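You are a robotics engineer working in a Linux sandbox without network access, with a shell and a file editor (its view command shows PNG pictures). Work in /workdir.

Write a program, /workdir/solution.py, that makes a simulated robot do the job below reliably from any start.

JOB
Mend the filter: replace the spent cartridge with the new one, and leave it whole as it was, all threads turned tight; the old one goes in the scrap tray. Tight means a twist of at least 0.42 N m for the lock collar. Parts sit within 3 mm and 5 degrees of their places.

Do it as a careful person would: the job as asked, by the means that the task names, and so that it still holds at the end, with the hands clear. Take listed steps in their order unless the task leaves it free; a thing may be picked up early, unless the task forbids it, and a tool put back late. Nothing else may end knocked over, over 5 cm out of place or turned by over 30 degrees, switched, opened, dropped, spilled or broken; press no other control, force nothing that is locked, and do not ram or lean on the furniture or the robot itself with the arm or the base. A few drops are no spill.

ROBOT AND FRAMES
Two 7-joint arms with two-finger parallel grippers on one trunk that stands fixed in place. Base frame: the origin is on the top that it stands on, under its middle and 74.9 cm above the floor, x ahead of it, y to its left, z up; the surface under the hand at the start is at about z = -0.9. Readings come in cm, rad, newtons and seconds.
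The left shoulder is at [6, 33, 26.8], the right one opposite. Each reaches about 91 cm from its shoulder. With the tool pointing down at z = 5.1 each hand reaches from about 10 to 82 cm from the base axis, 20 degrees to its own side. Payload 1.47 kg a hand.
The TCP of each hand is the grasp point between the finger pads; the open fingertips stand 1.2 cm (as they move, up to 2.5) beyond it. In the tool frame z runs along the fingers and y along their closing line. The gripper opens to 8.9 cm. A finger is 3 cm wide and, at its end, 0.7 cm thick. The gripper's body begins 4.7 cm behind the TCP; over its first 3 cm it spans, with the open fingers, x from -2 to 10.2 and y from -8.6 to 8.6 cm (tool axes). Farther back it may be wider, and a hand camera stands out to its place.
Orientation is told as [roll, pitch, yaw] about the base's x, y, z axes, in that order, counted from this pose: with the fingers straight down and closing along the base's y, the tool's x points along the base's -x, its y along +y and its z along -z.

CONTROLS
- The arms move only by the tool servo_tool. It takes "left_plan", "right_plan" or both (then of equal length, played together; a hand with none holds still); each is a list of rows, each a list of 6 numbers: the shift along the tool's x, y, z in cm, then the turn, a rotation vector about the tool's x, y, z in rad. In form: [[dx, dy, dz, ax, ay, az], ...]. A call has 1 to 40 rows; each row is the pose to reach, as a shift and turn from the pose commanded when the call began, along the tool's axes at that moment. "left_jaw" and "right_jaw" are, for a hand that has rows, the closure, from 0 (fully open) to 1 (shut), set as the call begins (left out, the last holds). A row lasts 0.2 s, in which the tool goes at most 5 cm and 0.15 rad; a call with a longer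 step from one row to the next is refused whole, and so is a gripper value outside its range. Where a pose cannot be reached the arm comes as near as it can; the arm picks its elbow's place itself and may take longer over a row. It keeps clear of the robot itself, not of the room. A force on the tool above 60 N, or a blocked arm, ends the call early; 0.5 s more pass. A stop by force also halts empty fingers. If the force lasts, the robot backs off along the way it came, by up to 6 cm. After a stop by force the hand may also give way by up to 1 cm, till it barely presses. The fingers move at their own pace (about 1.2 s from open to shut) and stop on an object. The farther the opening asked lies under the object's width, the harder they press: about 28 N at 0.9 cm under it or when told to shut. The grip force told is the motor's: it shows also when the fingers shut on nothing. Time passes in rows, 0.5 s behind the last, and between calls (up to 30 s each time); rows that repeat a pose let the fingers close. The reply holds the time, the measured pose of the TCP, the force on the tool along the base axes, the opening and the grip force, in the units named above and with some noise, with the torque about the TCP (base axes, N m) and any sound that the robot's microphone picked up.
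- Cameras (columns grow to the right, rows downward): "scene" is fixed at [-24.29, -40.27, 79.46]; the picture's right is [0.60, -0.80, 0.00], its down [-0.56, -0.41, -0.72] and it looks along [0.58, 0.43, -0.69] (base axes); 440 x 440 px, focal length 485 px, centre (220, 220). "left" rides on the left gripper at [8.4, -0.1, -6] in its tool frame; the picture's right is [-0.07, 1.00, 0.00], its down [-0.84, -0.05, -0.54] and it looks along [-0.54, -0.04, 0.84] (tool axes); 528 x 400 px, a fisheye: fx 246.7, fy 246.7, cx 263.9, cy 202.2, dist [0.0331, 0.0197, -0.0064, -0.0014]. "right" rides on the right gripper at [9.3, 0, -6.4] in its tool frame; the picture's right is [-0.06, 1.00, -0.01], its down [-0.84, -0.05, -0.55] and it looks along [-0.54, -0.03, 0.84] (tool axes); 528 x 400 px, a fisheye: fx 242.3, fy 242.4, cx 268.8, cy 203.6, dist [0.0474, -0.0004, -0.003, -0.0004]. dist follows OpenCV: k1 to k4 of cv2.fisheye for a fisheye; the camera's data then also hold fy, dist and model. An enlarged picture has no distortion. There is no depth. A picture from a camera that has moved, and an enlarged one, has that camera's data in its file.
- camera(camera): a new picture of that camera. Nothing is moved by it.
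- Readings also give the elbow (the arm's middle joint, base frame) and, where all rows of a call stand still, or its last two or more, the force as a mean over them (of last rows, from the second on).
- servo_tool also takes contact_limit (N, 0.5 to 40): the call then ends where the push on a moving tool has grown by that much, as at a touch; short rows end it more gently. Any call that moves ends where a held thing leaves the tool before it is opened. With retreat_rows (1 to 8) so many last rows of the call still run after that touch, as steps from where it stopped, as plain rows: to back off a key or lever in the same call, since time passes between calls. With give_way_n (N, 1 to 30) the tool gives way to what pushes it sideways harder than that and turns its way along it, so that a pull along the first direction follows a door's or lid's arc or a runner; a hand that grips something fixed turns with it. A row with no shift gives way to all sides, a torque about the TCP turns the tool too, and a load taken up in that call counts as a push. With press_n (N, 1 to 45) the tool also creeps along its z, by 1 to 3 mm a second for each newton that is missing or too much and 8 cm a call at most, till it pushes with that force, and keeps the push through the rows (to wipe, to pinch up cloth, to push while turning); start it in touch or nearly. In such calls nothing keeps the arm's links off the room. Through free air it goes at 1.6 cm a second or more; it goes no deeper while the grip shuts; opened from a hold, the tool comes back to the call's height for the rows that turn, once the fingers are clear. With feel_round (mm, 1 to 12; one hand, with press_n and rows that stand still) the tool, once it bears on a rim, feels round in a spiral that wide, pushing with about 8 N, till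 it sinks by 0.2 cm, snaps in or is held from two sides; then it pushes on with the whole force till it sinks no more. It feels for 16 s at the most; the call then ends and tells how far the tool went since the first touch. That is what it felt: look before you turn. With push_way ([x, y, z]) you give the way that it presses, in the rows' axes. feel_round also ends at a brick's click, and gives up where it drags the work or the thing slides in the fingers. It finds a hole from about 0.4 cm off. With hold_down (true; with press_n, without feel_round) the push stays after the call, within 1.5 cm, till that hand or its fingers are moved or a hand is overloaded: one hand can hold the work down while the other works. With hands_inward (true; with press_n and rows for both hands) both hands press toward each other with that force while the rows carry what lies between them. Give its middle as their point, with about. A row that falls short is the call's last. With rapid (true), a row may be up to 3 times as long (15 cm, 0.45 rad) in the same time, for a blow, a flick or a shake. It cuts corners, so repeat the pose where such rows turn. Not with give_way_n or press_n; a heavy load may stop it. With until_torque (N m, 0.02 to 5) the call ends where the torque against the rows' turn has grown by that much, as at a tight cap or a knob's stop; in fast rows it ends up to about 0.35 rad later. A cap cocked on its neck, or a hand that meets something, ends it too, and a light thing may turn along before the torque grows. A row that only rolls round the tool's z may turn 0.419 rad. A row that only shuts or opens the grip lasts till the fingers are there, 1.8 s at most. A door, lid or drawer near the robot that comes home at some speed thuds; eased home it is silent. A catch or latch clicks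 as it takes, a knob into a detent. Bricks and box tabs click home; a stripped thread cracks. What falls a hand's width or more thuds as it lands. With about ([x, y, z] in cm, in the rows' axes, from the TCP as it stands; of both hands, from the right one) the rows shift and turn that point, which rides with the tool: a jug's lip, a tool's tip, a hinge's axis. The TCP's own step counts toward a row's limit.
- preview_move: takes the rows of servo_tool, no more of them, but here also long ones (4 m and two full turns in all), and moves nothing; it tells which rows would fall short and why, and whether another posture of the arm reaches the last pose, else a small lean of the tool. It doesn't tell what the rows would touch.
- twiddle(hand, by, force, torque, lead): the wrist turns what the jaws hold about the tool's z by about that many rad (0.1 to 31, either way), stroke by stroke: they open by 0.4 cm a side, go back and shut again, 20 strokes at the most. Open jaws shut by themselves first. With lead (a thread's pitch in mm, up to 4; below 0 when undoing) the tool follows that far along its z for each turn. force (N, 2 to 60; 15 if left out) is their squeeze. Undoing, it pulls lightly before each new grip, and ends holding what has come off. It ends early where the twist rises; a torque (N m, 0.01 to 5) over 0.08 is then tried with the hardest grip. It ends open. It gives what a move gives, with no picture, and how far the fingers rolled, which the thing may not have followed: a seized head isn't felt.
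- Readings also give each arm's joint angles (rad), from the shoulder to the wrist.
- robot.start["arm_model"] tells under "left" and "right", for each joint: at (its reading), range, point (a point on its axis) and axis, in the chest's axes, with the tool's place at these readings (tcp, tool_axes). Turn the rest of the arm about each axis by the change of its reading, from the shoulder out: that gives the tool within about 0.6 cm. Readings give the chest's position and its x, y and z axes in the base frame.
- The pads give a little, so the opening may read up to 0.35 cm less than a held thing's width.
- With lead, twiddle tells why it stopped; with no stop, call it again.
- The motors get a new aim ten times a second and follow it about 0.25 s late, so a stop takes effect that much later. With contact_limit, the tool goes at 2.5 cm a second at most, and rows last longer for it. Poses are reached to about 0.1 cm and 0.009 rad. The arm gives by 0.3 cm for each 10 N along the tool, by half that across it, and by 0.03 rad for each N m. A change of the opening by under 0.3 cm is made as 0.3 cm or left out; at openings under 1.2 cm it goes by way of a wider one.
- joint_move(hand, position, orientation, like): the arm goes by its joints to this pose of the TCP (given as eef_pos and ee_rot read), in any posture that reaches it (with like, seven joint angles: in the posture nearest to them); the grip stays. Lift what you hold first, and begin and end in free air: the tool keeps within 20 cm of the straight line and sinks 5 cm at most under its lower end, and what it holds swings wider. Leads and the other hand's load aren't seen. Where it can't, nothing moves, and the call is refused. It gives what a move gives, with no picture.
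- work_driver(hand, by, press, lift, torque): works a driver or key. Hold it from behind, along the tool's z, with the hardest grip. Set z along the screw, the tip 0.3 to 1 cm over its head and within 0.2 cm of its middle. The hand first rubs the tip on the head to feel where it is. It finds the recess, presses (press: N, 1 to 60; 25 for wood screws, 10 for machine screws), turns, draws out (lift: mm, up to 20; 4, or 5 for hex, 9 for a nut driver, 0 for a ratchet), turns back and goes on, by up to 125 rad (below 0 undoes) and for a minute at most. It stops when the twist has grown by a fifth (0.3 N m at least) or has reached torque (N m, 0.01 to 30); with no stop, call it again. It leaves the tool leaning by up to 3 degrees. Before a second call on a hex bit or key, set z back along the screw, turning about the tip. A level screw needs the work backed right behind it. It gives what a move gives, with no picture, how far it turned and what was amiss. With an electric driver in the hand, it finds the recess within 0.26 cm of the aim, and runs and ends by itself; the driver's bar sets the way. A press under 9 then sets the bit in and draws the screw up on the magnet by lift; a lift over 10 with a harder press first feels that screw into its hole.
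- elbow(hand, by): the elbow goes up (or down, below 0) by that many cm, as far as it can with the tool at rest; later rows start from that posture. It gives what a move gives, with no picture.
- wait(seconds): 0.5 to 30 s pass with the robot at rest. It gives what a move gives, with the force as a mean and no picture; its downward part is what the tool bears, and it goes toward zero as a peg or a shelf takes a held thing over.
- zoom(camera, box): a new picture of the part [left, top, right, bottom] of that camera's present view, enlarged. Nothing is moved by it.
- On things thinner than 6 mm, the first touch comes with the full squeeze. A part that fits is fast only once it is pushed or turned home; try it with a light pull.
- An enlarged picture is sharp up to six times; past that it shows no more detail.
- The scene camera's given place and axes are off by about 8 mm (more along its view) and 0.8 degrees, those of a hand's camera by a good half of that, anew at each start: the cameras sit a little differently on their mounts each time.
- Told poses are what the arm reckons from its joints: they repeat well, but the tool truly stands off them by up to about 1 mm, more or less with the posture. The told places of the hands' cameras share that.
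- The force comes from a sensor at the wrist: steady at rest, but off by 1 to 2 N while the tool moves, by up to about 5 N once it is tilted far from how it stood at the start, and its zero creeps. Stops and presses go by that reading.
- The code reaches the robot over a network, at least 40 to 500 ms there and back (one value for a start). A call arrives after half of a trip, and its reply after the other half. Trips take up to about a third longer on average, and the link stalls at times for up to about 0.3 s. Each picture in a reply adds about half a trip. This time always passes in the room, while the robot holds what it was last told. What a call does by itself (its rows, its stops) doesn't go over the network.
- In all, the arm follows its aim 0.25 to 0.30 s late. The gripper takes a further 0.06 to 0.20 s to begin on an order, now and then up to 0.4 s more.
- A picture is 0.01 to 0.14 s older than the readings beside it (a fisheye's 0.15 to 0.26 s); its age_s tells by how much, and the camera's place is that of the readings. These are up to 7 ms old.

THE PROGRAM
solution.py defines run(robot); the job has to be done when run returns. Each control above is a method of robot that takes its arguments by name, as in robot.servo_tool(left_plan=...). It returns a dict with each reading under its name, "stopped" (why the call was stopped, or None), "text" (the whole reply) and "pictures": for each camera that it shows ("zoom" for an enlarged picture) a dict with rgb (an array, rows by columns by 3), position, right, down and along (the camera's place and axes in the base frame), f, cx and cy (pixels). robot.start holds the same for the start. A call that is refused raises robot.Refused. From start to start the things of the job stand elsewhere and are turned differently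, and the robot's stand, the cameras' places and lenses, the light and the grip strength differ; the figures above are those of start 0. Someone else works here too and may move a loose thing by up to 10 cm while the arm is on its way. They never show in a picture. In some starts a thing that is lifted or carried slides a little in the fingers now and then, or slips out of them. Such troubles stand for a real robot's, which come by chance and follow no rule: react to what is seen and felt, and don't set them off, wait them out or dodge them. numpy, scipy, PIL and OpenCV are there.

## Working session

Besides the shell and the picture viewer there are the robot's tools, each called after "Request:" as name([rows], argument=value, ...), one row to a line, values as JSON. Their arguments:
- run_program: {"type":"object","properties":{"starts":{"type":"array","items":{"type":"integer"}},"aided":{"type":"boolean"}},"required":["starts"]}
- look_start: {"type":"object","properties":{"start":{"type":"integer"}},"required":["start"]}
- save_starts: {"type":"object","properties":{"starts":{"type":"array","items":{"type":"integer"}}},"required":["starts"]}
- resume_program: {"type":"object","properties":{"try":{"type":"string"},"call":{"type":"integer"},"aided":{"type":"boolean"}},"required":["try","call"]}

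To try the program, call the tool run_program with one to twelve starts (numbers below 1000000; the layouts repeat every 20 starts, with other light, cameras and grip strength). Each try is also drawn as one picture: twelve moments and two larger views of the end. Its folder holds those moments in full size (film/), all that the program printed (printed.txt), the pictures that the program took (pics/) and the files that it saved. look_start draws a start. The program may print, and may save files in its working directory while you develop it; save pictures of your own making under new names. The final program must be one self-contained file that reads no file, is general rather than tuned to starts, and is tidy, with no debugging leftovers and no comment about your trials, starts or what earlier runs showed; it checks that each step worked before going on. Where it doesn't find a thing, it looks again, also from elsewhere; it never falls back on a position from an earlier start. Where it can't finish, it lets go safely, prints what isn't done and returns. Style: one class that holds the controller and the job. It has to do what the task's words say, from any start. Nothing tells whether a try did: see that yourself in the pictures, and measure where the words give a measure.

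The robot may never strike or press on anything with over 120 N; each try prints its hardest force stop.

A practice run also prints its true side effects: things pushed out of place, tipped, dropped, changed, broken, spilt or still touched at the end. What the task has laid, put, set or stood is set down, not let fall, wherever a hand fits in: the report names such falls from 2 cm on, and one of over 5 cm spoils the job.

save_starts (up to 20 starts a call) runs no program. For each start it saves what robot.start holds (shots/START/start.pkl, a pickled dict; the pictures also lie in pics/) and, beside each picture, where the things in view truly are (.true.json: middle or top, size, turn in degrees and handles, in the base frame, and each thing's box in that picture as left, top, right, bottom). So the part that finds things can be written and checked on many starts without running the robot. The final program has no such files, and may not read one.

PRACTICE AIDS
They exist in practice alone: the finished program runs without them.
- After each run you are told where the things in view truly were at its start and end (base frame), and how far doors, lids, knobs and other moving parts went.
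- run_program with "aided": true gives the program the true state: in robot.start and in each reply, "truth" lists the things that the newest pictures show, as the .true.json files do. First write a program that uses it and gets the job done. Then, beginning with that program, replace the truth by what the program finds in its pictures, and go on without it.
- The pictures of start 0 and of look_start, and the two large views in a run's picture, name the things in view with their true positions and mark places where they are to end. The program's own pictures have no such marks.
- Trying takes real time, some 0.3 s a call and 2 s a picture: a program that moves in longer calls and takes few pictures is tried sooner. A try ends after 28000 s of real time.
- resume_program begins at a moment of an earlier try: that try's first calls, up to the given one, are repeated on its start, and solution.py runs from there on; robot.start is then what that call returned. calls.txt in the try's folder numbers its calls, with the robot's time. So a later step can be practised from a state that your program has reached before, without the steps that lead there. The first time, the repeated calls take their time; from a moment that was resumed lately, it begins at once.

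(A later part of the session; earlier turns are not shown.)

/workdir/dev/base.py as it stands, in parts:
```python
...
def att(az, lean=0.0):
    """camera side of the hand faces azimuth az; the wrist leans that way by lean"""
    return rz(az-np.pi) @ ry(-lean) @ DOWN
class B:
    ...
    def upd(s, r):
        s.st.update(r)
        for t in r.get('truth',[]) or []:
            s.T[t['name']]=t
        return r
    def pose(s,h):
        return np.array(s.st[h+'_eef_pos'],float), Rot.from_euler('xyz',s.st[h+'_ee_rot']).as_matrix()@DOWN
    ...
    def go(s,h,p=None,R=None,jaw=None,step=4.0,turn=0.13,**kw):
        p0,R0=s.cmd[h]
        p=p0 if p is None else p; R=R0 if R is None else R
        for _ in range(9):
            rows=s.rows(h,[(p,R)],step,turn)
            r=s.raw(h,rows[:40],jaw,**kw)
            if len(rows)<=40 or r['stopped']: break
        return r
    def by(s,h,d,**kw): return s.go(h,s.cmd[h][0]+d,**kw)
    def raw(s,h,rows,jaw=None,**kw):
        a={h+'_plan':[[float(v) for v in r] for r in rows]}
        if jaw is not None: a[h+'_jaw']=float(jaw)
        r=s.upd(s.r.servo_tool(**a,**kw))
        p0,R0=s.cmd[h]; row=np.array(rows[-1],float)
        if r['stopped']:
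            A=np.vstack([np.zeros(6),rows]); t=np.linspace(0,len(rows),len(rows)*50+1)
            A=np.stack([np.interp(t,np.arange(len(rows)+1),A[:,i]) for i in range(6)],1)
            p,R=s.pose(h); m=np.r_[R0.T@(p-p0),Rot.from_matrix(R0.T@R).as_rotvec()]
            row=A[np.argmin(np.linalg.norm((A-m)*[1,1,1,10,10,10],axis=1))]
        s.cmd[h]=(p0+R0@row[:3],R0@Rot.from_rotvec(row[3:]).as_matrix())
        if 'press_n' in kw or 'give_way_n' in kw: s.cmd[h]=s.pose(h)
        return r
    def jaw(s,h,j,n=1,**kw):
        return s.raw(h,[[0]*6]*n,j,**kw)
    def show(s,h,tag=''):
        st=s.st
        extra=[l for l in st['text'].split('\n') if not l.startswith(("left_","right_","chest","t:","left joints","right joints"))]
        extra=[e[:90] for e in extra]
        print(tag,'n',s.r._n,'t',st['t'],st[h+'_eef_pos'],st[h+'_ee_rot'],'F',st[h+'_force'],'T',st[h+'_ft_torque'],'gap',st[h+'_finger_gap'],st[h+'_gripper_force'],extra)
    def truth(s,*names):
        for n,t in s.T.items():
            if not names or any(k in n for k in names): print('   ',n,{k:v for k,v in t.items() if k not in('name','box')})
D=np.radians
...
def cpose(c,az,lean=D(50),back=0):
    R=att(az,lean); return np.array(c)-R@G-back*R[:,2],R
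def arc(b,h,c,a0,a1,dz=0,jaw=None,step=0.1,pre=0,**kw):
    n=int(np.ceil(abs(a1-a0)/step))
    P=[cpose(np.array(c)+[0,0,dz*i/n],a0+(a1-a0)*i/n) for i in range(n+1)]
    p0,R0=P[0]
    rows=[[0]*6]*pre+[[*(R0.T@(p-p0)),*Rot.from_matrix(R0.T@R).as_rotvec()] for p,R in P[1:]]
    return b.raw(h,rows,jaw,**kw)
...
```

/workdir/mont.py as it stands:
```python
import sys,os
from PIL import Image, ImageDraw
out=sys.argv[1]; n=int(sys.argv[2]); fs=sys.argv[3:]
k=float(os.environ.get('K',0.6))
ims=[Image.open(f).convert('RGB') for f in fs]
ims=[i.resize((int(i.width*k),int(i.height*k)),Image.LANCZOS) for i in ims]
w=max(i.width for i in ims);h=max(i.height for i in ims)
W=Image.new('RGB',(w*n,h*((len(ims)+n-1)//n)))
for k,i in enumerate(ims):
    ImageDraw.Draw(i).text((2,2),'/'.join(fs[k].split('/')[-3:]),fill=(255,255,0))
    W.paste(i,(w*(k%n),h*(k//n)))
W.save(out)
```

View /workdir/pics/m.png

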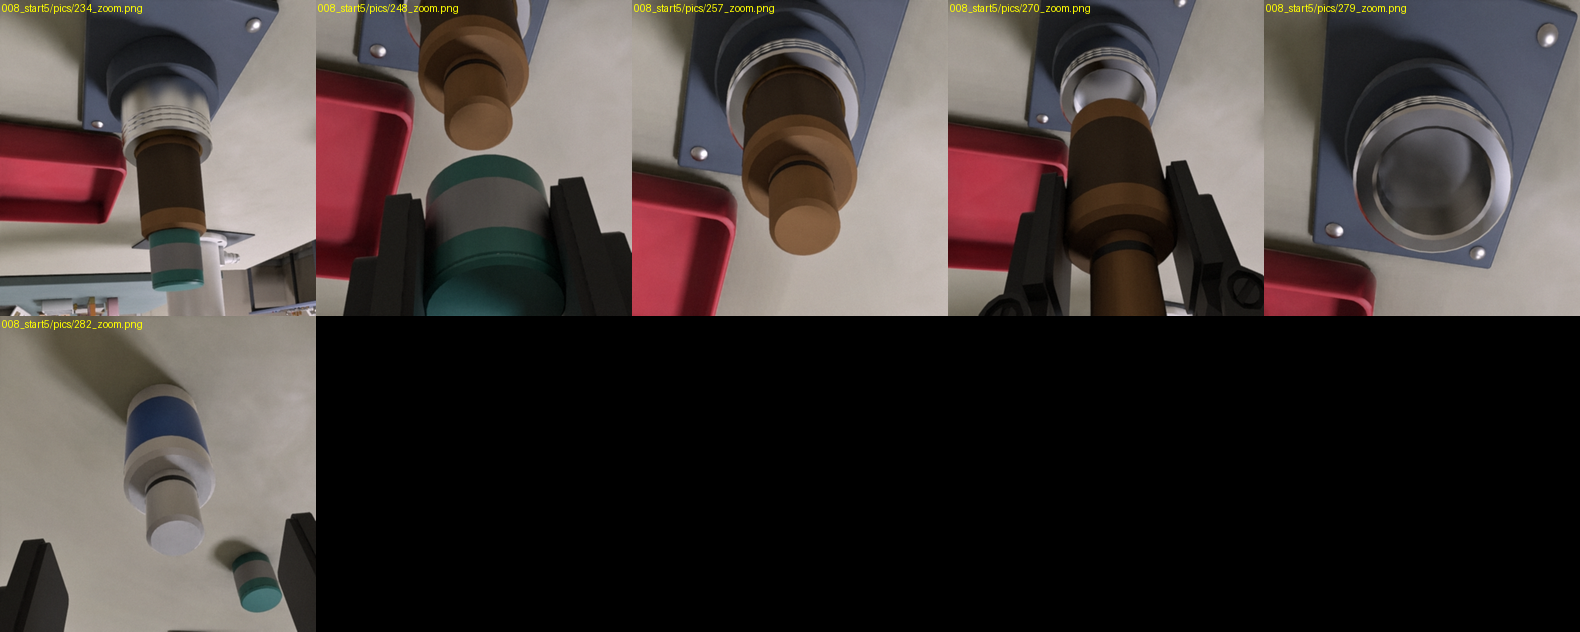

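```bash
cd /workdir; sed -n 4,7p runs/008*/printed.txt | cut -c1-200; sed -n 228,244p runs/008*/calls.txt; for n in 278 281; do python3 -c "
import json,glob
for f in glob.glob('runs/008_start5/pics/${n}_*.json'): print(f,json.load(open(f))['position'])"; done; ls runs/008_start5/pics | tr '\n' ' '; K=1 python3 mont.py pics/m.png 3 runs/008_start5/pics/27*_scene.png
```

```text
 n 6 t 316.9 [28.06, 0.57, 13.82] [0.0, -0.002, 2.095] F [0.0, 0.0, -0.1] T [0.0, 0.02, 0.01] gap 2.83 15.9 []
screen wiggle [0.031 0.526 0.04 ] [0.9, 0.8, 0.0] True
screen wiggle [ 0.028 -0.388  0.01 ] [-0.5, -0.3, 0.1] True
 n 11 t 325.4 [28.1, 0.58, 18.77] [0.005, 0.0, 2.093] F [0.6, 0.6, -0.4] T [-0.08, 0.11, 0.02] gap 2.83 16.1 []
228 354.2 s servo_tool
229 355.4 s servo_tool
230 358.1 s servo_tool
231 359.6 s servo_tool
232 360.9 s servo_tool
233 361.1 s camera
234 362.9 s servo_tool
235 363.0 s camera
236 363.3 s zoom
237 365.9 s servo_tool
238 366.0 s camera
239 366.3 s zoom
240 368.2 s servo_tool
241 369.9 s servo_tool
242 371.0 s servo_tool
243 373.5 s servo_tool
244 373.7 s camera
runs/008_start5/pics/278_right.json [30.81, -3.98, 17.37]
runs/008_start5/pics/281_right.json [48.52, -30.71, 17.34]
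234_zoom.json 234_zoom.png 235_scene.json 235_scene.png 246_scene.json 246_scene.png 247_right.json 247_right.png 248_zoom.json 248_zoom.png 254_scene.json 254_scene.png 256_right.json 256_right.png 257_zoom.json 257_zoom.png 268_scene.json 268_scene.png 269_right.json 269_right.png 270_zoom.json 270_zoom.png 276_scene.json 276_scene.png 278_right.json 278_right.png 279_zoom.json 279_zoom.png 281_right.json 281_right.png 282_zoom.json 282_zoom.png 287_scene.json 287_scene.png 290_scene.json 290_scene.png 
```

View /workdir/pics/m.png

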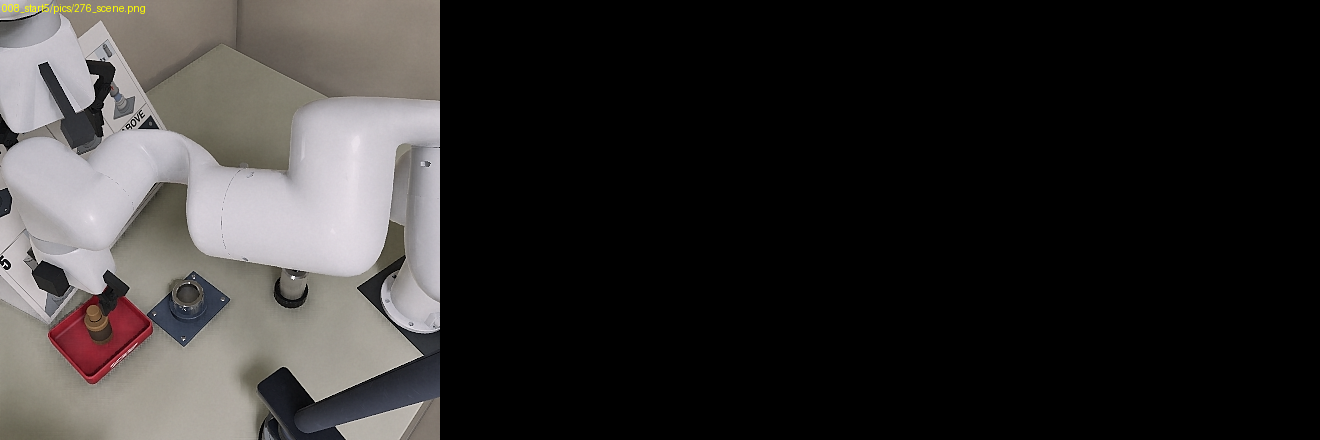

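```bash
cd /workdir
python3 - <<'E'
s=open('/workdir/dev/base.py').read()
s=s.replace("        if 'press_n' in kw","        if np.linalg.norm(s.cmd[h][0]-s.pose(h)[0])>0.5: print('RESYNC',s.cmd[h][0],s.pose(h)[0]); s.cmd[h]=s.pose(h)\n        if 'press_n' in kw")
s=s.replace("extra=[e[:90] for e in extra]","extra=[e[:150] for e in extra if not e.startswith('stops so')]")
open('/workdir/dev/base.py','w').write(s)
E
cat > dev/e6.py <<'E'
def run(robot):
    b=B(robot); h='right'; b.scene=robot.camera(camera='scene')['pictures']['scene']
    c=np.array([28.1,0.6,0]); R=att(D(-60)); Z=np.array([0,0,1.0])
    def tr(*n): b.upd(robot.camera(camera=h)); b.truth(*n)
    b.go('left',[25,40,38])
    b.raw(h,[[0]*6]*8,press_n=6,give_way_n=1); b.show(h,'press'); tr('new')
    b.upd(robot.wait(seconds=0.5)); b.show(h)
    b.jaw(h,0.4); b.show(h); b.cmd[h]=b.pose(h)
    b.go(h,c+Z*10,R); b.jaw(h,1); b.show(h)
    for off,mode in (((0.2,0),0),((0,0.3),0),((-0.4,0),0),((0.3,0.3),1)):
        b.go(h,c+Z*11.8,R); b.show(h,'up'); b.cmd[h]=b.pose(h)
        b.go(h,c+Z*11.6+[*off,0],R)
        b.by(h,-Z*2,step=0.15,contact_limit=3); b.show(h,off)
        if mode==0: b.raw(h,[[0]*6]*10,press_n=6,give_way_n=1)
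        else: b.raw(h,[[0]*6]*10,press_n=8,feel_round=6)
        b.show(h,'press'); tr('new')
    b.jaw(h,0.4); b.show(h); b.cmd[h]=b.pose(h)
    b.go(h,c+Z*19,R); b.go(h,[32.1,-14,19]); b.go(h,[32.1,-14,3.1],step=2.5); b.jaw(h,1-2.5/8.9); b.show(h,'screen'); b.go(h,[32.1,-14,18]); b.go(h,c+Z*18)
    for off in ((0.15,0),(0,0.25),(-0.35,0),(0,0)):
        b.go(h,c+Z*16.5,R); b.cmd[h]=b.pose(h)
        b.go(h,c+Z*16.3+[*off,0],R)
        b.by(h,-Z*3.5,step=0.2,contact_limit=3); b.show(h,off); tr('screen','new')
    b.jaw(h,0.2); b.go(h,c+Z*19,R); b.go(h,[20,-15.9,19]); b.go(h,[20,-15.9,7.6],step=2.5); b.jaw(h,1); b.go(h,[20,-15.9,24],step=2);  b.go(h,c+Z*24,R,step=2); tr('bowl','collar')
    b.go(h,c+Z*12,step=0.4,contact_limit=3); b.show(h,'bowl'); tr('bowl','collar')
    b.jaw(h,0); b.go(h,c+Z*20); b.go(h,*cpose(c+Z*12,D(-30),back=10));  b.go(h,*cpose(c+Z*5.85,D(-30),back=6));  b.go(h,*cpose(c+Z*5.85,D(-30)),step=1.5); tr('bowl','collar')
    for k in range(2):
        b.jaw(h,1); b.show(h,'grip')
        arc(b,h,c,D(-30),D(-120),dz=-0.075); b.show(h,'turn'); tr('collar')
        b.jaw(h,0.2); arc(b,h,c,D(-120),D(-30),step=0.14)
E
cat dev/base.py dev/e6.py > solution.py
```

```text
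(no output)
```

Request:
resume_program(try="008_start5", call=247, aided=true)

```text
start 5: the program ran to its end; ended at 501 s after 77 calls; force stops 1, the hardest at 60 N; side effects: the hand isn't clear of sf collar; picture: runs/009_start5/film.png
truly, at the start (base frame, cm): new cartridge middle [43.8, -22.7, 4.2], turned 73.0 degrees; filter bowl middle [28.1, 0.6, 10.1], turned -76.0 degrees; lock collar middle [28.1, 0.6, 4.9], turned -76.0 degrees; scrap top [31.9, 15.5, 0.1], turned -79.0 degrees; leaflet middle [58.3, 6.5, 14.1], turned -63.0 degrees; scrap tray middle [31.9, 15.5, 1.2], turned -79.0 degrees
truly, at the end (base frame, cm): new cartridge middle [28.1, 0.6, 8.2], turned 68.0 degrees; sediment screen middle [28.1, 0.6, 11.5], turned -63.0 degrees; filter bowl middle [28.1, 0.6, 10.1], turned -73.0 degrees; lock collar middle [28.1, 0.6, 5.7], turned -81.0 degrees; spent cartridge middle [31.9, 15.5, 4.5], turned -76.0 degrees; scrap top [31.9, 15.5, 0.1], turned -79.0 degrees; scrap tray middle [31.9, 15.5, 1.2], turned -79.0 degrees; leaflet middle [58.3, 6.5, 14.1], turned -63.0 degrees
   new cartridge {'centre': [28.0, 0.6, 8.2], 'size': [3.7, 3.7, 8.8], 'yaw': 68.0, 'tilt': 0, 'foot_top_z': [3.8, 12.6]}
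    sediment screen {'centre': [27.9, 0.6, 13.9], 'size': [2.9, 2.9, 3.0], 'yaw': -72.0, 'tilt': 0, 'foot_top_z': [12.4, 15.4]}
(0, 0) n 51 t 445.9 [28.19, 0.62, 15.73] [0.0, 0.002, 2.093] F [-0.2, 0.0, 0.8] T [0.0, 0.05, 0.02] gap 2.83 16.1 ["stopped in row 5 (right hand): the force on the tool changed by as much as was asked; the commanded pose now lies on the row's line, as far along as t"]
    new cartridge {'centre': [28.0, 0.6, 8.2], 'size': [3.7, 3.7, 8.8], 'yaw': 68.0, 'tilt': 0, 'foot_top_z': [3.8, 12.6]}
    sediment screen {'centre': [28.2, 0.6, 14.0], 'size': [2.9, 2.9, 3.0], 'yaw': -72.0, 'tilt': 0, 'foot_top_z': [12.4, 15.5]}
    filter bowl {'centre': [28.2, 0.6, 21.3], 'size': [5.2, 5.2, 10.2], 'yaw': -73.0, 'tilt': 0, 'foot_top_z': [16.2, 26.4]}
    lock collar {'centre': [28.2, 0.7, 16.1], 'size': [6.0, 6.0, 2.0], 'yaw': 101.0, 'tilt': 0, 'foot_top_z': [15.1, 17.1]}
bowl n 61 t 467.6 [28.12, 0.57, 12.84] [0.002, 0.002, 2.094] F [-0.1, 0.0, 1.0] T [-0.05, 0.06, 0.03] gap 4.44 27.5 ["stopped in row 30 (right hand): the force on the tool changed by as much as was asked; the commanded pose now lies on the row's line, as far along as "]
    filter bowl {'centre': [28.1, 0.6, 10.1], 'size': [5.2, 5.2, 10.2], 'yaw': -73.0, 'tilt': 0, 'foot_top_z': [5.0, 15.2]}
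    lock collar {'centre': [28.1, 0.6, 5.8], 'size': [6.0, 6.0, 2.0], 'yaw': 102.0, 'tilt': 0, 'foot_top_z': [4.8, 6.9]}
    filter bowl {'centre': [28.1, 0.6, 10.1], 'size': [5.2, 5.2, 10.2], 'yaw': -73.0, 'tilt': 0, 'foot_top_z': [5.0, 15.2]}
    lock collar {'centre': [28.1, 0.6, 5.8], 'size': [6.0, 6.0, 2.0], 'yaw': 102.0, 'tilt': 0, 'foot_top_z': [4.8, 6.9]}
grip n 69 t 480.3 [29.17, -0.15, 6.48] [0.007, -0.873, 2.616] F [-2.2, -1.3, 2.5] T [-0.2, 0.1, 0.05] gap 5.96 27.5 []
turn n 70 t 484.3 [27.42, -0.64, 6.35] [0.009, -0.869, 1.038] F [-3.0, -4.1, 3.4] T [0.25, 0.28, 0.11] gap 5.96 27.1 []
    lock collar {'centre': [28.1, 0.6, 5.8], 'size': [6.0, 6.0, 2.0], 'yaw': 10.0, 'tilt': 0, 'foot_top_z': [4.8, 6.8]}
grip n 74 t 491.6 [29.15, -0.13, 6.36] [0.007, -0.871, 2.613] F [-2.9, -3.9, 3.1] T [0.07, -0.08, 0.13] gap 5.96 27.6 []
turn n 75 t 495.5 [27.4, -0.64, 6.26] [0.005, -0.869, 1.043] F [-3.1, -3.7, 4.0] T [0.19, 0.28, 0.11] gap 5.96 27.1 []
    lock collar {'centre': [28.1, 0.6, 5.7], 'size': [6.0, 6.0, 2.0], 'yaw': -81.0, 'tilt': 0, 'foot_top_z': [4.7, 6.7]}
```

```bash
cd /workdir; tail -1 runs/009*/calls.txt; sed -e "s/'size': \[[^]]*\],//" -e "s/(right hand): the force on the tool changed.*//" -e "s/'foot_top_z'://" runs/009*/printed.txt | head -34 | cut -c1-260
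```

```text
324 500.9 s servo_tool
RESYNC [28.22  0.57  8.96] [28.08  0.49  7.97]
press n 4 t 382.1 [28.08, 0.49, 7.97] [0.009, -0.003, 2.092] F [0.5, 0.4, -1.2] T [-0.02, 0.03, 0.03] gap 3.67 27.9 []
    new cartridge {'centre': [28.0, 0.6, 8.2],  'yaw': 69.0, 'tilt': 0,  [3.8, 12.6]}
 n 6 t 383.5 [28.08, 0.49, 7.97] [0.009, -0.003, 2.092] F [0.4, 0.9, -1.2] T [-0.01, 0.04, 0.03] gap 3.67 27.4 []
 n 7 t 384.8 [28.08, 0.49, 7.96] [0.009, -0.003, 2.092] F [0.1, 0.2, 0.2] T [-0.02, 0.04, 0.03] gap 5.33 0.1 []
 n 9 t 387.4 [28.03, 0.55, 9.96] [0.0, 0.002, 2.093] F [-0.1, -0.1, 0.3] T [0.02, 0.03, 0.01] gap 3.67 28.1 []
up n 10 t 388.3 [28.03, 0.59, 11.8] [0.0, 0.002, 2.093] F [0.3, 0.4, -1.8] T [-0.05, 0.07, 0.02] gap 3.67 27.6 []
(0.2, 0) n 12 t 391.2 [28.34, 0.62, 11.09] [0.0, 0.002, 2.093] F [0.1, -0.2, -1.8] T [0.03, 0.03, 0.03] gap 3.67 28.2 ["stopped in row 6 
RESYNC [28.3    0.6   11.091] [28.1   0.52 10.58]
press n 13 t 393.9 [28.1, 0.52, 10.58] [0.002, 0.0, 2.093] F [-0.7, 1.0, -1.8] T [0.06, 0.05, 0.04] gap 3.67 27.7 []
    new cartridge {'centre': [28.1, 0.5, 8.8],  'yaw': 68.0, 'tilt': 0,  [4.4, 13.2]}
up n 15 t 395.3 [28.15, 0.6, 11.86] [0.0, 0.002, 2.093] F [-0.1, 0.2, -2.2] T [-0.02, 0.01, 0.02] gap 3.67 28.3 []
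(0, 0.3) n 17 t 398.0 [28.12, 0.88, 11.16] [0.002, 0.002, 2.102] F [0.1, 0.0, -2.0] T [0.01, 0.05, 0.03] gap 3.67 27.4 ["stopped in row 6 
press n 18 t 400.9 [28.03, 0.64, 10.75] [0.007, 0.007, 2.1] F [2.2, -0.7, -1.3] T [0.05, 0.14, 0.03] gap 3.67 27.7 []
    new cartridge {'centre': [28.0, 0.7, 8.8],  'yaw': 69.0, 'tilt': 1,  [4.4, 13.2]}
up n 20 t 402.1 [28.08, 0.66, 11.73] [0.002, -0.003, 2.093] F [0.3, -0.1, -2.0] T [0.02, 0.06, 0.02] gap 3.67 28.1 []
(-0.4, 0) n 22 t 404.9 [27.8, 0.57, 11.06] [0.002, -0.003, 2.093] F [0.5, -0.1, -1.6] T [0.01, 0.08, 0.03] gap 3.67 28.1 ["stopped in row 6 
RESYNC [27.7   0.6  11.06] [27.93  0.57 10.49]
press n 23 t 407.6 [27.93, 0.57, 10.49] [-0.007, 0.005, 2.092] F [1.5, 0.8, -1.3] T [0.02, 0.0, 0.03] gap 3.67 27.9 []
    new cartridge {'centre': [28.0, 0.6, 8.7],  'yaw': 68.0, 'tilt': 1,  [4.3, 13.1]}
up n 25 t 408.9 [28.13, 0.54, 11.78] [0.003, 0.0, 2.1] F [0.3, -0.2, -1.9] T [0.04, 0.07, 0.02] gap 3.67 27.8 []
(0.3, 0.3) n 27 t 411.7 [28.38, 0.91, 11.18] [-0.005, -0.004, 2.091] F [0.2, 0.1, -1.9] T [0.0, 0.06, 0.03] gap 3.67 27.6 ["stopped in row 6 
RESYNC [28.4   0.9  11.18] [28.01  0.54  9.96]
press n 28 t 418.8 [28.01, 0.54, 9.96] [0.0, -0.003, 2.093] F [1.0, 0.6, -2.0] T [0.04, 0.05, 0.02] gap 3.67 27.7 ['the right tool went since the first touch: [-0.39, -0.4, -1.2]', 'stopped in row 10 (right hand): it sank and bears again, or is held from two s
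    new cartridge {'centre': [28.0, 0.6, 8.2],  'yaw': 68.0, 'tilt': 0,  [3.8, 12.6]}
 n 30 t 420.3 [28.01, 0.55, 9.97] [0.0, -0.002, 2.093] F [0.2, 0.0, 0.3] T [0.01, 0.04, 0.03] gap 5.33 0.0 []
screen n 34 t 427.8 [32.07, -13.94, 3.07] [0.0, -0.004, 2.093] F [0.0, 0.1, 0.3] T [-0.01, 0.03, 0.02] gap 2.83 16.0 []
(0.15, 0) n 39 t 434.4 [28.39, 0.65, 15.88] [-0.002, 0.0, 2.092] F [0.1, -0.3, 0.3] T [0.04, 0.06, 0.03] gap 2.83 16.2 ["stopped in row 5 
    new cartridge {'centre': [28.0, 0.6, 8.2],  'yaw': 68.0, 'tilt': 0,  [3.8, 12.6]}
    sediment screen {'centre': [28.4, 0.6, 14.1],  'yaw': -72.0, 'tilt': 0,  [12.6, 15.6]}
(0, 0.25) n 43 t 438.1 [28.1, 0.84, 15.8] [0.004, -0.007, 2.101] F [-0.3, -0.4, 0.6] T [0.01, 0.06, 0.02] gap 2.83 15.9 ["stopped in row 4 
    new cartridge {'centre': [28.0, 0.6, 8.2],  'yaw': 68.0, 'tilt': 0,  [3.8, 12.6]}
    sediment screen {'centre': [28.1, 0.8, 14.0],  'yaw': -72.0, 'tilt': 0,  [12.5, 15.5]}
(-0.35, 0) n 47 t 442.1 [27.84, 0.67, 15.69] [0.0, 0.002, 2.093] F [0.3, -0.2, 0.3] T [-0.03, 0.02, 0.03] gap 2.83 15.7 ["stopped in row 6 
```

```bash
cd /workdir
cat > dev/e7.py <<'E'
def run(robot):
    b=B(robot); h='right'
    c=np.array([28.1,0.6,0]); Z=np.array([0,0,1.0])
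    def tr(*n): b.upd(robot.camera(camera=h)); b.truth(*n)
    def tz(): return round(b.st[h+'_ft_torque'][2]+np.cross(b.pose(h)[0]-c,b.st[h+'_force'])[2],3)
    def az(): R=b.cmd[h][1]; return np.arctan2(R[1,0],R[0,0])
    for k in range(14):
        t0=tz()
        b.jaw(h,1)
        arc(b,h,c,D(-30),D(-130),dz=-0.083,until_torque=0.25,step=0.14); print(k,b.st['t'],t0,tz(),b.st[h+'_force'],b.st[h+'_joint angles'])
        if b.st['stopped']: break
        b.jaw(h,0.2); arc(b,h,c,D(-130),D(-30),step=0.14)
    b.show(h); tr('collar')
    for k in range(14):
        a=az(); arc(b,h,c,a,a-0.03); print(np.degrees(az()).round(1),b.st[h+'_ee_rot'][2],tz(),b.st[h+'_force'],[l for l in b.st['text'].split('\n') if 'sound' in l or 'hear' in l]); 
        if k%2: tr('collar')
E
cat dev/base.py dev/e7.py > solution.py
```

```text
(no output)
```

Request:
resume_program(try="009_start5", call=324, aided=true)

```text
start 5: the program ran to its end; ended at 616 s after 60 calls; force stops 0; side effects: sf collar is still touched; picture: runs/010_start5/film.png
truly, at the start (base frame, cm): new cartridge middle [43.8, -22.7, 4.2], turned 73.0 degrees; filter bowl middle [28.1, 0.6, 10.1], turned -76.0 degrees; lock collar middle [28.1, 0.6, 4.9], turned -76.0 degrees; scrap top [31.9, 15.5, 0.1], turned -79.0 degrees; leaflet middle [58.3, 6.5, 14.1], turned -63.0 degrees; scrap tray middle [31.9, 15.5, 1.2], turned -79.0 degrees
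truly, at the end (base frame, cm): new cartridge middle [28.1, 0.6, 8.2], turned 68.0 degrees; filter bowl middle [28.1, 0.6, 10.1], turned -74.0 degrees; lock collar middle [28.1, 0.6, 4.9], turned -8.0 degrees; spent cartridge middle [31.9, 15.5, 4.5], turned -76.0 degrees; scrap top [31.9, 15.5, 0.1], turned -79.0 degrees; scrap tray middle [31.9, 15.5, 1.2], turned -79.0 degrees; leaflet middle [58.3, 6.5, 14.1], turned -63.0 degrees
, -0.1] [-0.387, -0.476, 1.639, 2.754, 3.054, 0.431, 0.682]
2 525.0 -0.024 2.604 [1.6, -1.0, 0.2] [-0.393, -0.483, 1.649, 2.752, 3.06, 0.435, 0.684]
3 535.5 0.301 -2.698 [-2.2, 0.6, 0.1] [-0.398, -0.487, 1.655, 2.754, 3.053, 0.44, 0.698]
4 546.2 0.134 5.746 [4.9, -0.3, -1.6] [-0.401, -0.494, 1.665, 2.754, 3.058, 0.44, 0.702]
5 557.6 0.631 4.056 [-2.7, -9.3, 9.4] [-0.415, -0.496, 1.679, 2.751, 3.051, 0.442, 0.705]
6 568.6 0.095 -8.141 [-11.5, -5.1, 7.8] [-0.414, -0.499, 1.677, 2.756, 3.04, 0.45, 0.719]
7 578.6 0.04 -4.639 [-6.3, -2.4, 5.3] [-0.422, -0.499, 1.688, 2.754, 3.06, 0.452, 0.707]
8 589.2 -0.148 4.683 [0.7, -5.0, 0.3] [-0.426, -0.513, 1.698, 2.752, 3.054, 0.456, 0.724]
9 600.0 0.084 0.754 [1.5, 0.8, 0.0] [-0.447, -0.45, 1.669, 2.77, 2.99, 0.499, 0.667]
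 n 39 t 600.0 [27.38, -0.5, 5.39] [0.0, -0.868, 0.927] F [1.5, 0.8, 0.0] T [0.31, 0.29, -0.32] gap 5.88 27.9 ['stopped in row 13 (right hand): the torque grew by the amount asked; the commanded pose is now the measured one']
    lock collar {'centre': [28.1, 0.6, 4.9], 'size': [6.0, 6.0, 2.0], 'yaw': -2.0, 'tilt': 0, 'foot_top_z': [3.9, 5.9]}
-128.4 0.932 3.14 [0.7, -2.3, 3.0] []
-130.1 0.913 7.477 [4.8, -1.5, 0.3] []
    lock collar {'centre': [28.1, 0.6, 4.9], 'size': [6.0, 6.0, 2.0], 'yaw': -3.0, 'tilt': 0, 'foot_top_z': [3.9, 5.9]}
-131.9 0.874 2.056 [3.0, 1.4, 0.0] []
-133.6 0.859 8.038 [5.2, -1.7, 0.5] []
    lock collar {'centre': [28.1, 0.6, 4.9], 'size': [6.0, 6.0, 2.0], 'yaw': -6.0, 'tilt': 0, 'foot_top_z': [3.9, 5.9]}
-135.3 0.838 9.134 [5.8, -2.2, 1.6] []
-137.0 0.798 10.53 [8.5, -0.8, 0.9] []
    lock collar {'centre': [28.1, 0.6, 4.9], 'size': [6.0, 6.0, 2.0], 'yaw': -7.0, 'tilt': 0, 'foot_top_z': [3.9, 5.9]}
-138.8 0.785 11.806 [9.7, -1.3, 2.1] []
-140.5 0.744 9.939 [10.6, 0.7, 0.0] []
    lock collar {'centre': [28.1, 0.6, 4.9], 'size': [6.0, 6.0, 2.0], 'yaw': -8.0, 'tilt': 0, 'foot_top_z': [3.9, 5.9]}
-142.2 0.717 8.545 [7.7, -1.1, 3.5] []
-143.9 0.672 7.822 [6.4, -0.9, 0.8] []
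    lock collar {'centre': [28.1, 0.6, 4.9], 'size': [6.0, 6.0, 2.0], 'yaw': -8.0, 'tilt': 0, 'foot_top_z': [3.9, 5.9]}
-145.7 0.658 9.292 [8.6, -0.8, 1.1] []
-147.4 0.62 9.35 [11.8, 1.4, -0.1] []
    lock collar {'centre': [28.1, 0.6, 4.9], 'size': [6.0, 6.0, 2.0], 'yaw': -8.0, 'tilt': 0, 'foot_top_z': [3.9, 5.9]}
-149.1 0.597 9.006 [9.8, -0.2, 0.7] []
-150.8 0.552 7.821 [7.7, -1.3, 0.0] []
    lock collar {'centre': [28.1, 0.6, 4.9], 'size': [6.0, 6.0, 2.0], 'yaw': -8.0, 'tilt': 0, 'foot_top_z': [3.9, 5.9]}
```

```bash
cd /workdir; tail -1 runs/010*/calls.txt; sed -e "s/'size': \[[^]]*\],//" -e "s/'foot_top_z'://" runs/010*/printed.txt | head -8 | cut -c1-260
```

```text
384 616.0 s camera
0 504.1 0.344 -5.388 [-6.2, -1.6, 3.0] [-0.38, -0.48, 1.635, 2.752, 3.053, 0.426, 0.693]
1 515.1 0.192 2.569 [2.1, -0.3, -0.1] [-0.387, -0.476, 1.639, 2.754, 3.054, 0.431, 0.682]
2 525.0 -0.024 2.604 [1.6, -1.0, 0.2] [-0.393, -0.483, 1.649, 2.752, 3.06, 0.435, 0.684]
3 535.5 0.301 -2.698 [-2.2, 0.6, 0.1] [-0.398, -0.487, 1.655, 2.754, 3.053, 0.44, 0.698]
4 546.2 0.134 5.746 [4.9, -0.3, -1.6] [-0.401, -0.494, 1.665, 2.754, 3.058, 0.44, 0.702]
5 557.6 0.631 4.056 [-2.7, -9.3, 9.4] [-0.415, -0.496, 1.679, 2.751, 3.051, 0.442, 0.705]
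6 568.6 0.095 -8.141 [-11.5, -5.1, 7.8] [-0.414, -0.499, 1.677, 2.756, 3.04, 0.45, 0.719]
7 578.6 0.04 -4.639 [-6.3, -2.4, 5.3] [-0.422, -0.499, 1.688, 2.754, 3.06, 0.452, 0.707]
```

```bash
cd /workdir
cat > dev/e8.py <<'E'
def run(robot):
    b=B(robot); h='right'
    c=np.array([28.1,0.6,0]); Z=np.array([0,0,1.0])
    def tr(*n): b.upd(robot.camera(camera=h)); print(b.T['lock collar']['yaw'])
    def tz(): return round(b.st[h+'_ft_torque'][2]+np.cross(b.pose(h)[0]-c,b.st[h+'_force'])[2]/100,3)
    def az(): R=b.cmd[h][1]; return np.arctan2(R[1,0],R[0,0])
    print(tz())
    b.jaw(h,0.2); print(tz()); arc(b,h,c,az(),D(-40),step=0.14); b.cmd[h]=b.pose(h); b.go(h,*cpose(c+Z*4.9,D(-40))); print(tz()); b.jaw(h,1); print(tz())
    for k in range(12):
        a=az(); arc(b,h,c,a,a-0.03); print(np.degrees(az()).round(1),b.st[h+'_ee_rot'][2],tz(),b.st[h+'_force'],[l for l in b.st['text'].split('\n') if 'sound' in l or 'hear' in l]); 
        if k%3==2: tr('collar')
    b.upd(robot.wait(seconds=1)); print(tz())
    a=az(); arc(b,h,c,a,a-0.5,step=0.14); print(tz()); b.show(h); tr()
    b.jaw(h,0.0); print(tz()); b.go(h,*cpose(c+Z*4.9,az(),back=20)); tr()
E
cat dev/base.py dev/e8.py > solution.py; grep -n ' 600.0 s' runs/010*/calls.txt
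```

```text
362:362 600.0 s servo_tool
```

Request:
resume_program(try="010_start5", call=363, aided=true)

```text
start 5: the program ran to its end; ended at 631 s after 26 calls; force stops 0; side effects: none; picture: runs/011_start5/film.png
truly, at the start (base frame, cm): new cartridge middle [43.8, -22.7, 4.2], turned 73.0 degrees; filter bowl middle [28.1, 0.6, 10.1], turned -76.0 degrees; lock collar middle [28.1, 0.6, 4.9], turned -76.0 degrees; scrap top [31.9, 15.5, 0.1], turned -79.0 degrees; leaflet middle [58.3, 6.5, 14.1], turned -63.0 degrees; scrap tray middle [31.9, 15.5, 1.2], turned -79.0 degrees
truly, at the end (base frame, cm): filter bowl middle [28.1, 0.6, 10.1], turned -74.0 degrees; lock collar middle [28.1, 0.6, 4.9], turned -8.0 degrees; spent cartridge middle [31.9, 15.5, 4.5], turned -76.0 degrees; scrap top [31.9, 15.5, 0.1], turned -79.0 degrees; scrap tray middle [31.9, 15.5, 1.2], turned -79.0 degrees; leaflet middle [58.3, 6.5, 14.1], turned -63.0 degrees
-0.701
0.116
0.062
-0.522
-41.7 2.43 0.887 [2.0, -3.3, 0.9] []
-43.4 2.407 1.009 [2.2, -3.4, 0.9] []
-45.2 2.384 1.282 [3.0, -3.0, 0.9] []
-4.0
-46.9 2.356 1.411 [1.0, -2.2, 0.8] []
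-48.6 2.332 1.659 [1.2, -1.6, 0.9] []
-50.3 2.304 1.557 [-2.4, -2.4, 1.1] []
-7.0
-52.0 2.272 1.696 [-0.9, 0.7, 0.9] []
-53.8 2.229 1.176 [-2.3, -1.1, 1.8] []
-55.5 2.189 1.214 [-2.8, -2.9, 3.9] []
-8.0
-57.2 2.15 0.606 [-4.0, -5.0, 1.9] []
-58.9 2.121 0.794 [-1.6, -5.2, 1.9] []
-60.6 2.09 0.714 [-3.0, -7.6, 3.9] []
-8.0
0.658
1.447
 n 23 t 624.2 [28.1, -0.35, 5.46] [0.003, -0.868, 1.616] F [0.7, 6.7, 0.4] T [-0.13, 0.23, 1.44] gap 5.88 26.0 []
-8.0
0.148
-8.0
```

```bash
cd /workdir
cat > dev/p0_head.py <<'E'
"""Replaces the cartridge of the shower filter.

Lengths are in cm and angles in rad. A hand's pose is the vector [x, y, z, azimuth, lean]: the camera's
side of the hand faces the azimuth, and the wrist leans that way from upright by the lean. The filter's
measures are those of a filter with a collar 6 cm wide; the size of the real one is measured.
"""
import cv2
import numpy as np
from scipy import ndimage, optimize
from scipy.spatial.transform import Rotation

UP = np.array([0.0, 0.0, 1.0])
FINGERS_DOWN = np.diag([-1.0, 1.0, -1.0])
SHOULDER = {"left": np.array([6.0, 33.0]), "right": np.array([6.0, -33.0])}
SIDE = {"left": 1.0, "right": -1.0}
FULL_GAP = 8.9
MAX_ROWS = 40
HIGH = 38.0


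def heading(azimuth):
    return np.array([np.cos(azimuth), np.sin(azimuth)])


def bearing(vector):
    return np.arctan2(vector[1], vector[0])


def nearest_turn(angle, near):
    """The angle, changed by whole turns to lie nearest to another."""
    return near + (angle - near + np.pi) % (2 * np.pi) - np.pi


def axes_of(pose):
    """The tool's axes, as columns, at a pose."""
    return Rotation.from_euler("yz", [-pose[4], pose[3] - np.pi]).as_matrix() @ FINGERS_DOWN


def raised(pose, by):
    return pose + np.array([0.0, 0.0, by, 0.0, 0.0])


def line(start, end, step, turn=0.135):
    """Evenly spaced poses that lead from one pose to another."""
    way = end - start
    count = max(1, int(np.ceil(max(np.linalg.norm(way[:3]) / step, np.linalg.norm(way[3:]) / turn))))
    return list(np.linspace(start, end, count + 1)[1:])


def project(view, points):
    """The pixels at which a view shows points of the base frame."""
    local = (np.atleast_2d(points) - view["position"]) @ view["axes"]
    if view.get("model") == "fisheye":
        radius = np.maximum(np.hypot(local[:, 0], local[:, 1]), 1e-9)
        angle = np.minimum(np.arctan2(radius, local[:, 2]), 1.5)
        gain = angle * np.polyval([*view["dist"][::-1], 1.0], angle ** 2) / radius
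    else:
        gain = 1.0 / np.maximum(local[:, 2], 0.1)
    return local[:, :2] * gain[:, None] * [view["f"], view.get("fy", view["f"])] + [view["cx"], view["cy"]]


def rays(view, pixels):
    """The unit directions, in the base frame, in which a view's pixels look."""
    flat = (np.atleast_2d(pixels) - [view["cx"], view["cy"]]) / [view["f"], view.get("fy", view["f"])]
    radius = np.maximum(np.linalg.norm(flat, axis=1), 1e-9)
    angle = np.arctan(radius)
    if view.get("model") == "fisheye":
        for _ in range(8):
            angle = radius / np.polyval([*view["dist"][::-1], 1.0], angle ** 2)
    return np.c_[flat * (np.sin(angle) / radius)[:, None], np.cos(angle)] @ view["axes"].T


def on_level(view, pixels, z):
    """Where the pixels' rays meet the level plane at the height z."""
    ways = rays(view, pixels)
    return view["position"] + ways * ((z - view["position"][2]) / np.minimum(ways[:, 2:], -1e-3))


E
cat > dev/p1_arm.py <<'E'
class FilterMender:
    """Controls the arms, finds the parts and does the job. A step that fails raises RuntimeError."""

    def __init__(self, robot):
        self.robot = robot
        self.state = dict(robot.start)
        self.hand = "right"
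        self.aim, self.azimuth, self.mount, self.mount_error = {}, {}, {}, {}
        for self.hand in SIDE:
            place, axes = self.aim[self.hand] = self.measured()
            wrist = bearing(place[:2] - SHOULDER[self.hand]) + SIDE[self.hand] * self.reading("joint angles")[6]
            self.azimuth[self.hand] = nearest_turn(bearing(axes[:, 0]), wrist)
            lens = robot.start["pictures"][self.hand]
            self.mount[self.hand] = dict(lens, position=(lens["position"] - place) @ axes,
                                         axes=axes.T @ np.c_[lens["right"], lens["down"], lens["along"]])
            self.mount_error[self.hand] = np.zeros(6)

    # ---------------------------------------------------------------- the arm

    def reading(self, name):
        return np.array(self.state[f"{self.hand}_{name}"], float)

    def measured(self):
        return self.reading("eef_pos"), Rotation.from_euler("xyz", self.reading("ee_rot")).as_matrix() @ FINGERS_DOWN

    def pose(self):
        """The pose at which the working hand is aimed."""
        place, axes = self.aim[self.hand]
        azimuth = nearest_turn(bearing(axes[:, 1]) + np.pi / 2, self.azimuth[self.hand])
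        return np.r_[place, azimuth, np.arctan2(-axes[2, 0], -axes[2, 2])]

    def play(self, path, gap=None, **options):
        """Leads the hand through the poses, a row each. Tells whether it reached the last one unstopped."""
        if gap is not None:
            options[f"{self.hand}_jaw"] = float(np.clip(1.0 - gap / FULL_GAP, 0.0, 1.0))
        for first in range(0, len(path), MAX_ROWS):
            part = [self.pose(), *path[first:first + MAX_ROWS]]
            place, axes = self.aim[self.hand]
            rows = [np.r_[(pose[:3] - place) @ axes, Rotation.from_matrix(axes.T @ axes_of(pose)).as_rotvec()].tolist()
                    for pose in part[1:]]
            self.state.update(self.robot.servo_tool(**{f"{self.hand}_plan": rows}, **options))
            if not self.follow_aim(part, yielded="press_n" in options):
                return False
        return True

    def follow_aim(self, path, yielded):
        """Keeps track of the commanded pose, from which the next rows count."""
        place, axes = self.measured()

        def miss(pose):
            return np.r_[place - pose[:3], 8.0 * Rotation.from_matrix(axes @ axes_of(pose).T).as_rotvec()]

        arrived = not self.state["stopped"] and np.linalg.norm(miss(path[-1])) < 0.6
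        last = path[-1] if arrived else min(path, key=lambda pose: np.linalg.norm(miss(pose)))
        self.azimuth[self.hand] = last[3]
        self.aim[self.hand] = place, axes
        if arrived and not yielded:
            loaded = self.reading("gripper_force") > 5.0 and last[4] > 0.1
            drift = (0.0 if loaded else 0.3) * miss(last)
            self.aim[self.hand] = last[:3] + drift[:3], Rotation.from_rotvec(drift[3:] / 8.0).as_matrix() @ axes_of(last)
        return arrived

    def move(self, *poses, step=4.0, rest=0, **options):
        """Goes straight from pose to pose, then rests for some rows."""
        path = [self.pose()]
        for pose in poses:
            path += line(path[-1], np.asarray(pose, float), step)
        return self.play(path[1:] + [path[-1]] * rest, **options)

    def set_gap(self, gap):
        """Drives the fingers toward an opening and returns the one at which they stop."""
        jaw = float(np.clip(1.0 - gap / FULL_GAP, 0.0, 1.0))
        self.state.update(self.robot.servo_tool(**{f"{self.hand}_plan": [[0.0] * 6], f"{self.hand}_jaw": jaw}))
        return float(self.reading("finger_gap"))

    # ---------------------------------------------------------------- the camera

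    def photograph(self, point=None, reach=8.0):
        """A picture from the working hand: the whole view, or what lies within reach of a point, enlarged."""
        place, axes = self.measured()
        if point is None:
            view = self.robot.camera(camera=self.hand)["pictures"][self.hand]
        else:
            lens = self.mount[self.hand]
            local = (point - place) @ axes
            height, width = lens["rgb"].shape[:2]
            half = min(lens["f"] * reach / np.linalg.norm(local - lens["position"]), height / 2 - 1)
            middle = np.clip(project(lens, local)[0], half, [width - half, height - half])
            box = np.r_[middle - half, middle + half].tolist()
            view = self.robot.zoom(camera=self.hand, box=box)["pictures"]["zoom"]
        view = dict(view, tool=(place, axes), told=(view["position"], np.c_[view["right"], view["down"], view["along"]]))
        self.dump(view)  #DBG
        return self.corrected(view, self.mount_error[self.hand])

    @staticmethod
    def corrected(view, error):
        """The view with the camera shifted and turned on its mount by an error in the tool's axes."""
        (place, axes), tool = view["told"], view["tool"][1]
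        return dict(view, position=place + tool @ error[:3], axes=Rotation.from_rotvec(tool @ error[3:]).as_matrix() @ axes)

E
cat > dev/c1.py <<'E'
    def dump(self, view):
        self.views.append(view)

def run(robot):
    import pickle
    m=FilterMender(robot); m.views=[]
    T={t['name']:t for t in robot.start['truth']}
    print(m.azimuth)
    m.hand='left'; p=m.pose(); p[2]=max(p[2],HIGH)
    print(m.move(p,[30,54,HIGH,-2.0 if p[3]<0 else 2.8,0]), m.reading('joint angles'))
    m.hand='right'; p=m.pose(); p[2]=HIGH
    print(m.move(p,[33,-22,HIGH,0.0 if p[3]<0 else 2.8,0]),m.reading('joint angles'))
    for q in ([30,-20,HIGH,2.9,0],[30,-4,HIGH,3.1,0],[30,12,HIGH,3.3,0]):
        print(m.move(q,rest=2),m.reading('joint angles')); m.photograph()
    c=np.array(T['lock collar']['centre']); c[2]=0
    for az,along,across,z,lean in ((2.9,0,0,25,0),(1.9,6,0,23,0),(0.9,-5,0,25,0),(-0.2,-2,7,23,0),(-1.2,0,-8,24,0),(-1.2,12,0,18,0.5)):
        xy=c[:2]+along*heading(az)+across*heading(az+np.pi/2)
        print(m.move([*xy,z,az,lean],rest=2),m.reading('joint angles'), m.measured()[0]-[*xy,z]); m.photograph(c,9)
    n=np.array(T['new cartridge']['centre'])
    az=bearing(n[:2]-c[:2]); az=max(az,-1.3)
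    m.move([*xy,23,-1.2,0])
    print(m.move([*n[:2],21,az,0],rest=2),m.reading('joint angles')); m.photograph(n,7)
    m.move([*c[:2],21,-1.0,0],gap=0,rest=3)
    m.move([*c[:2],14,-1.0,0],step=0.3,contact_limit=3); print(m.state['stopped'], m.measured()[0], T['filter bowl']['foot_top_z'], m.measured()[0][2]-T['filter bowl']['foot_top_z'][1], m.reading('force'))
    pickle.dump((m.views,T,m.measured()),open('views.pkl','wb'))
    m.move([*c[:2],25,-1.0,0])
E
cat dev/p0_head.py dev/p1_arm.py dev/c1.py > solution.py
```

```text
(no output)
```

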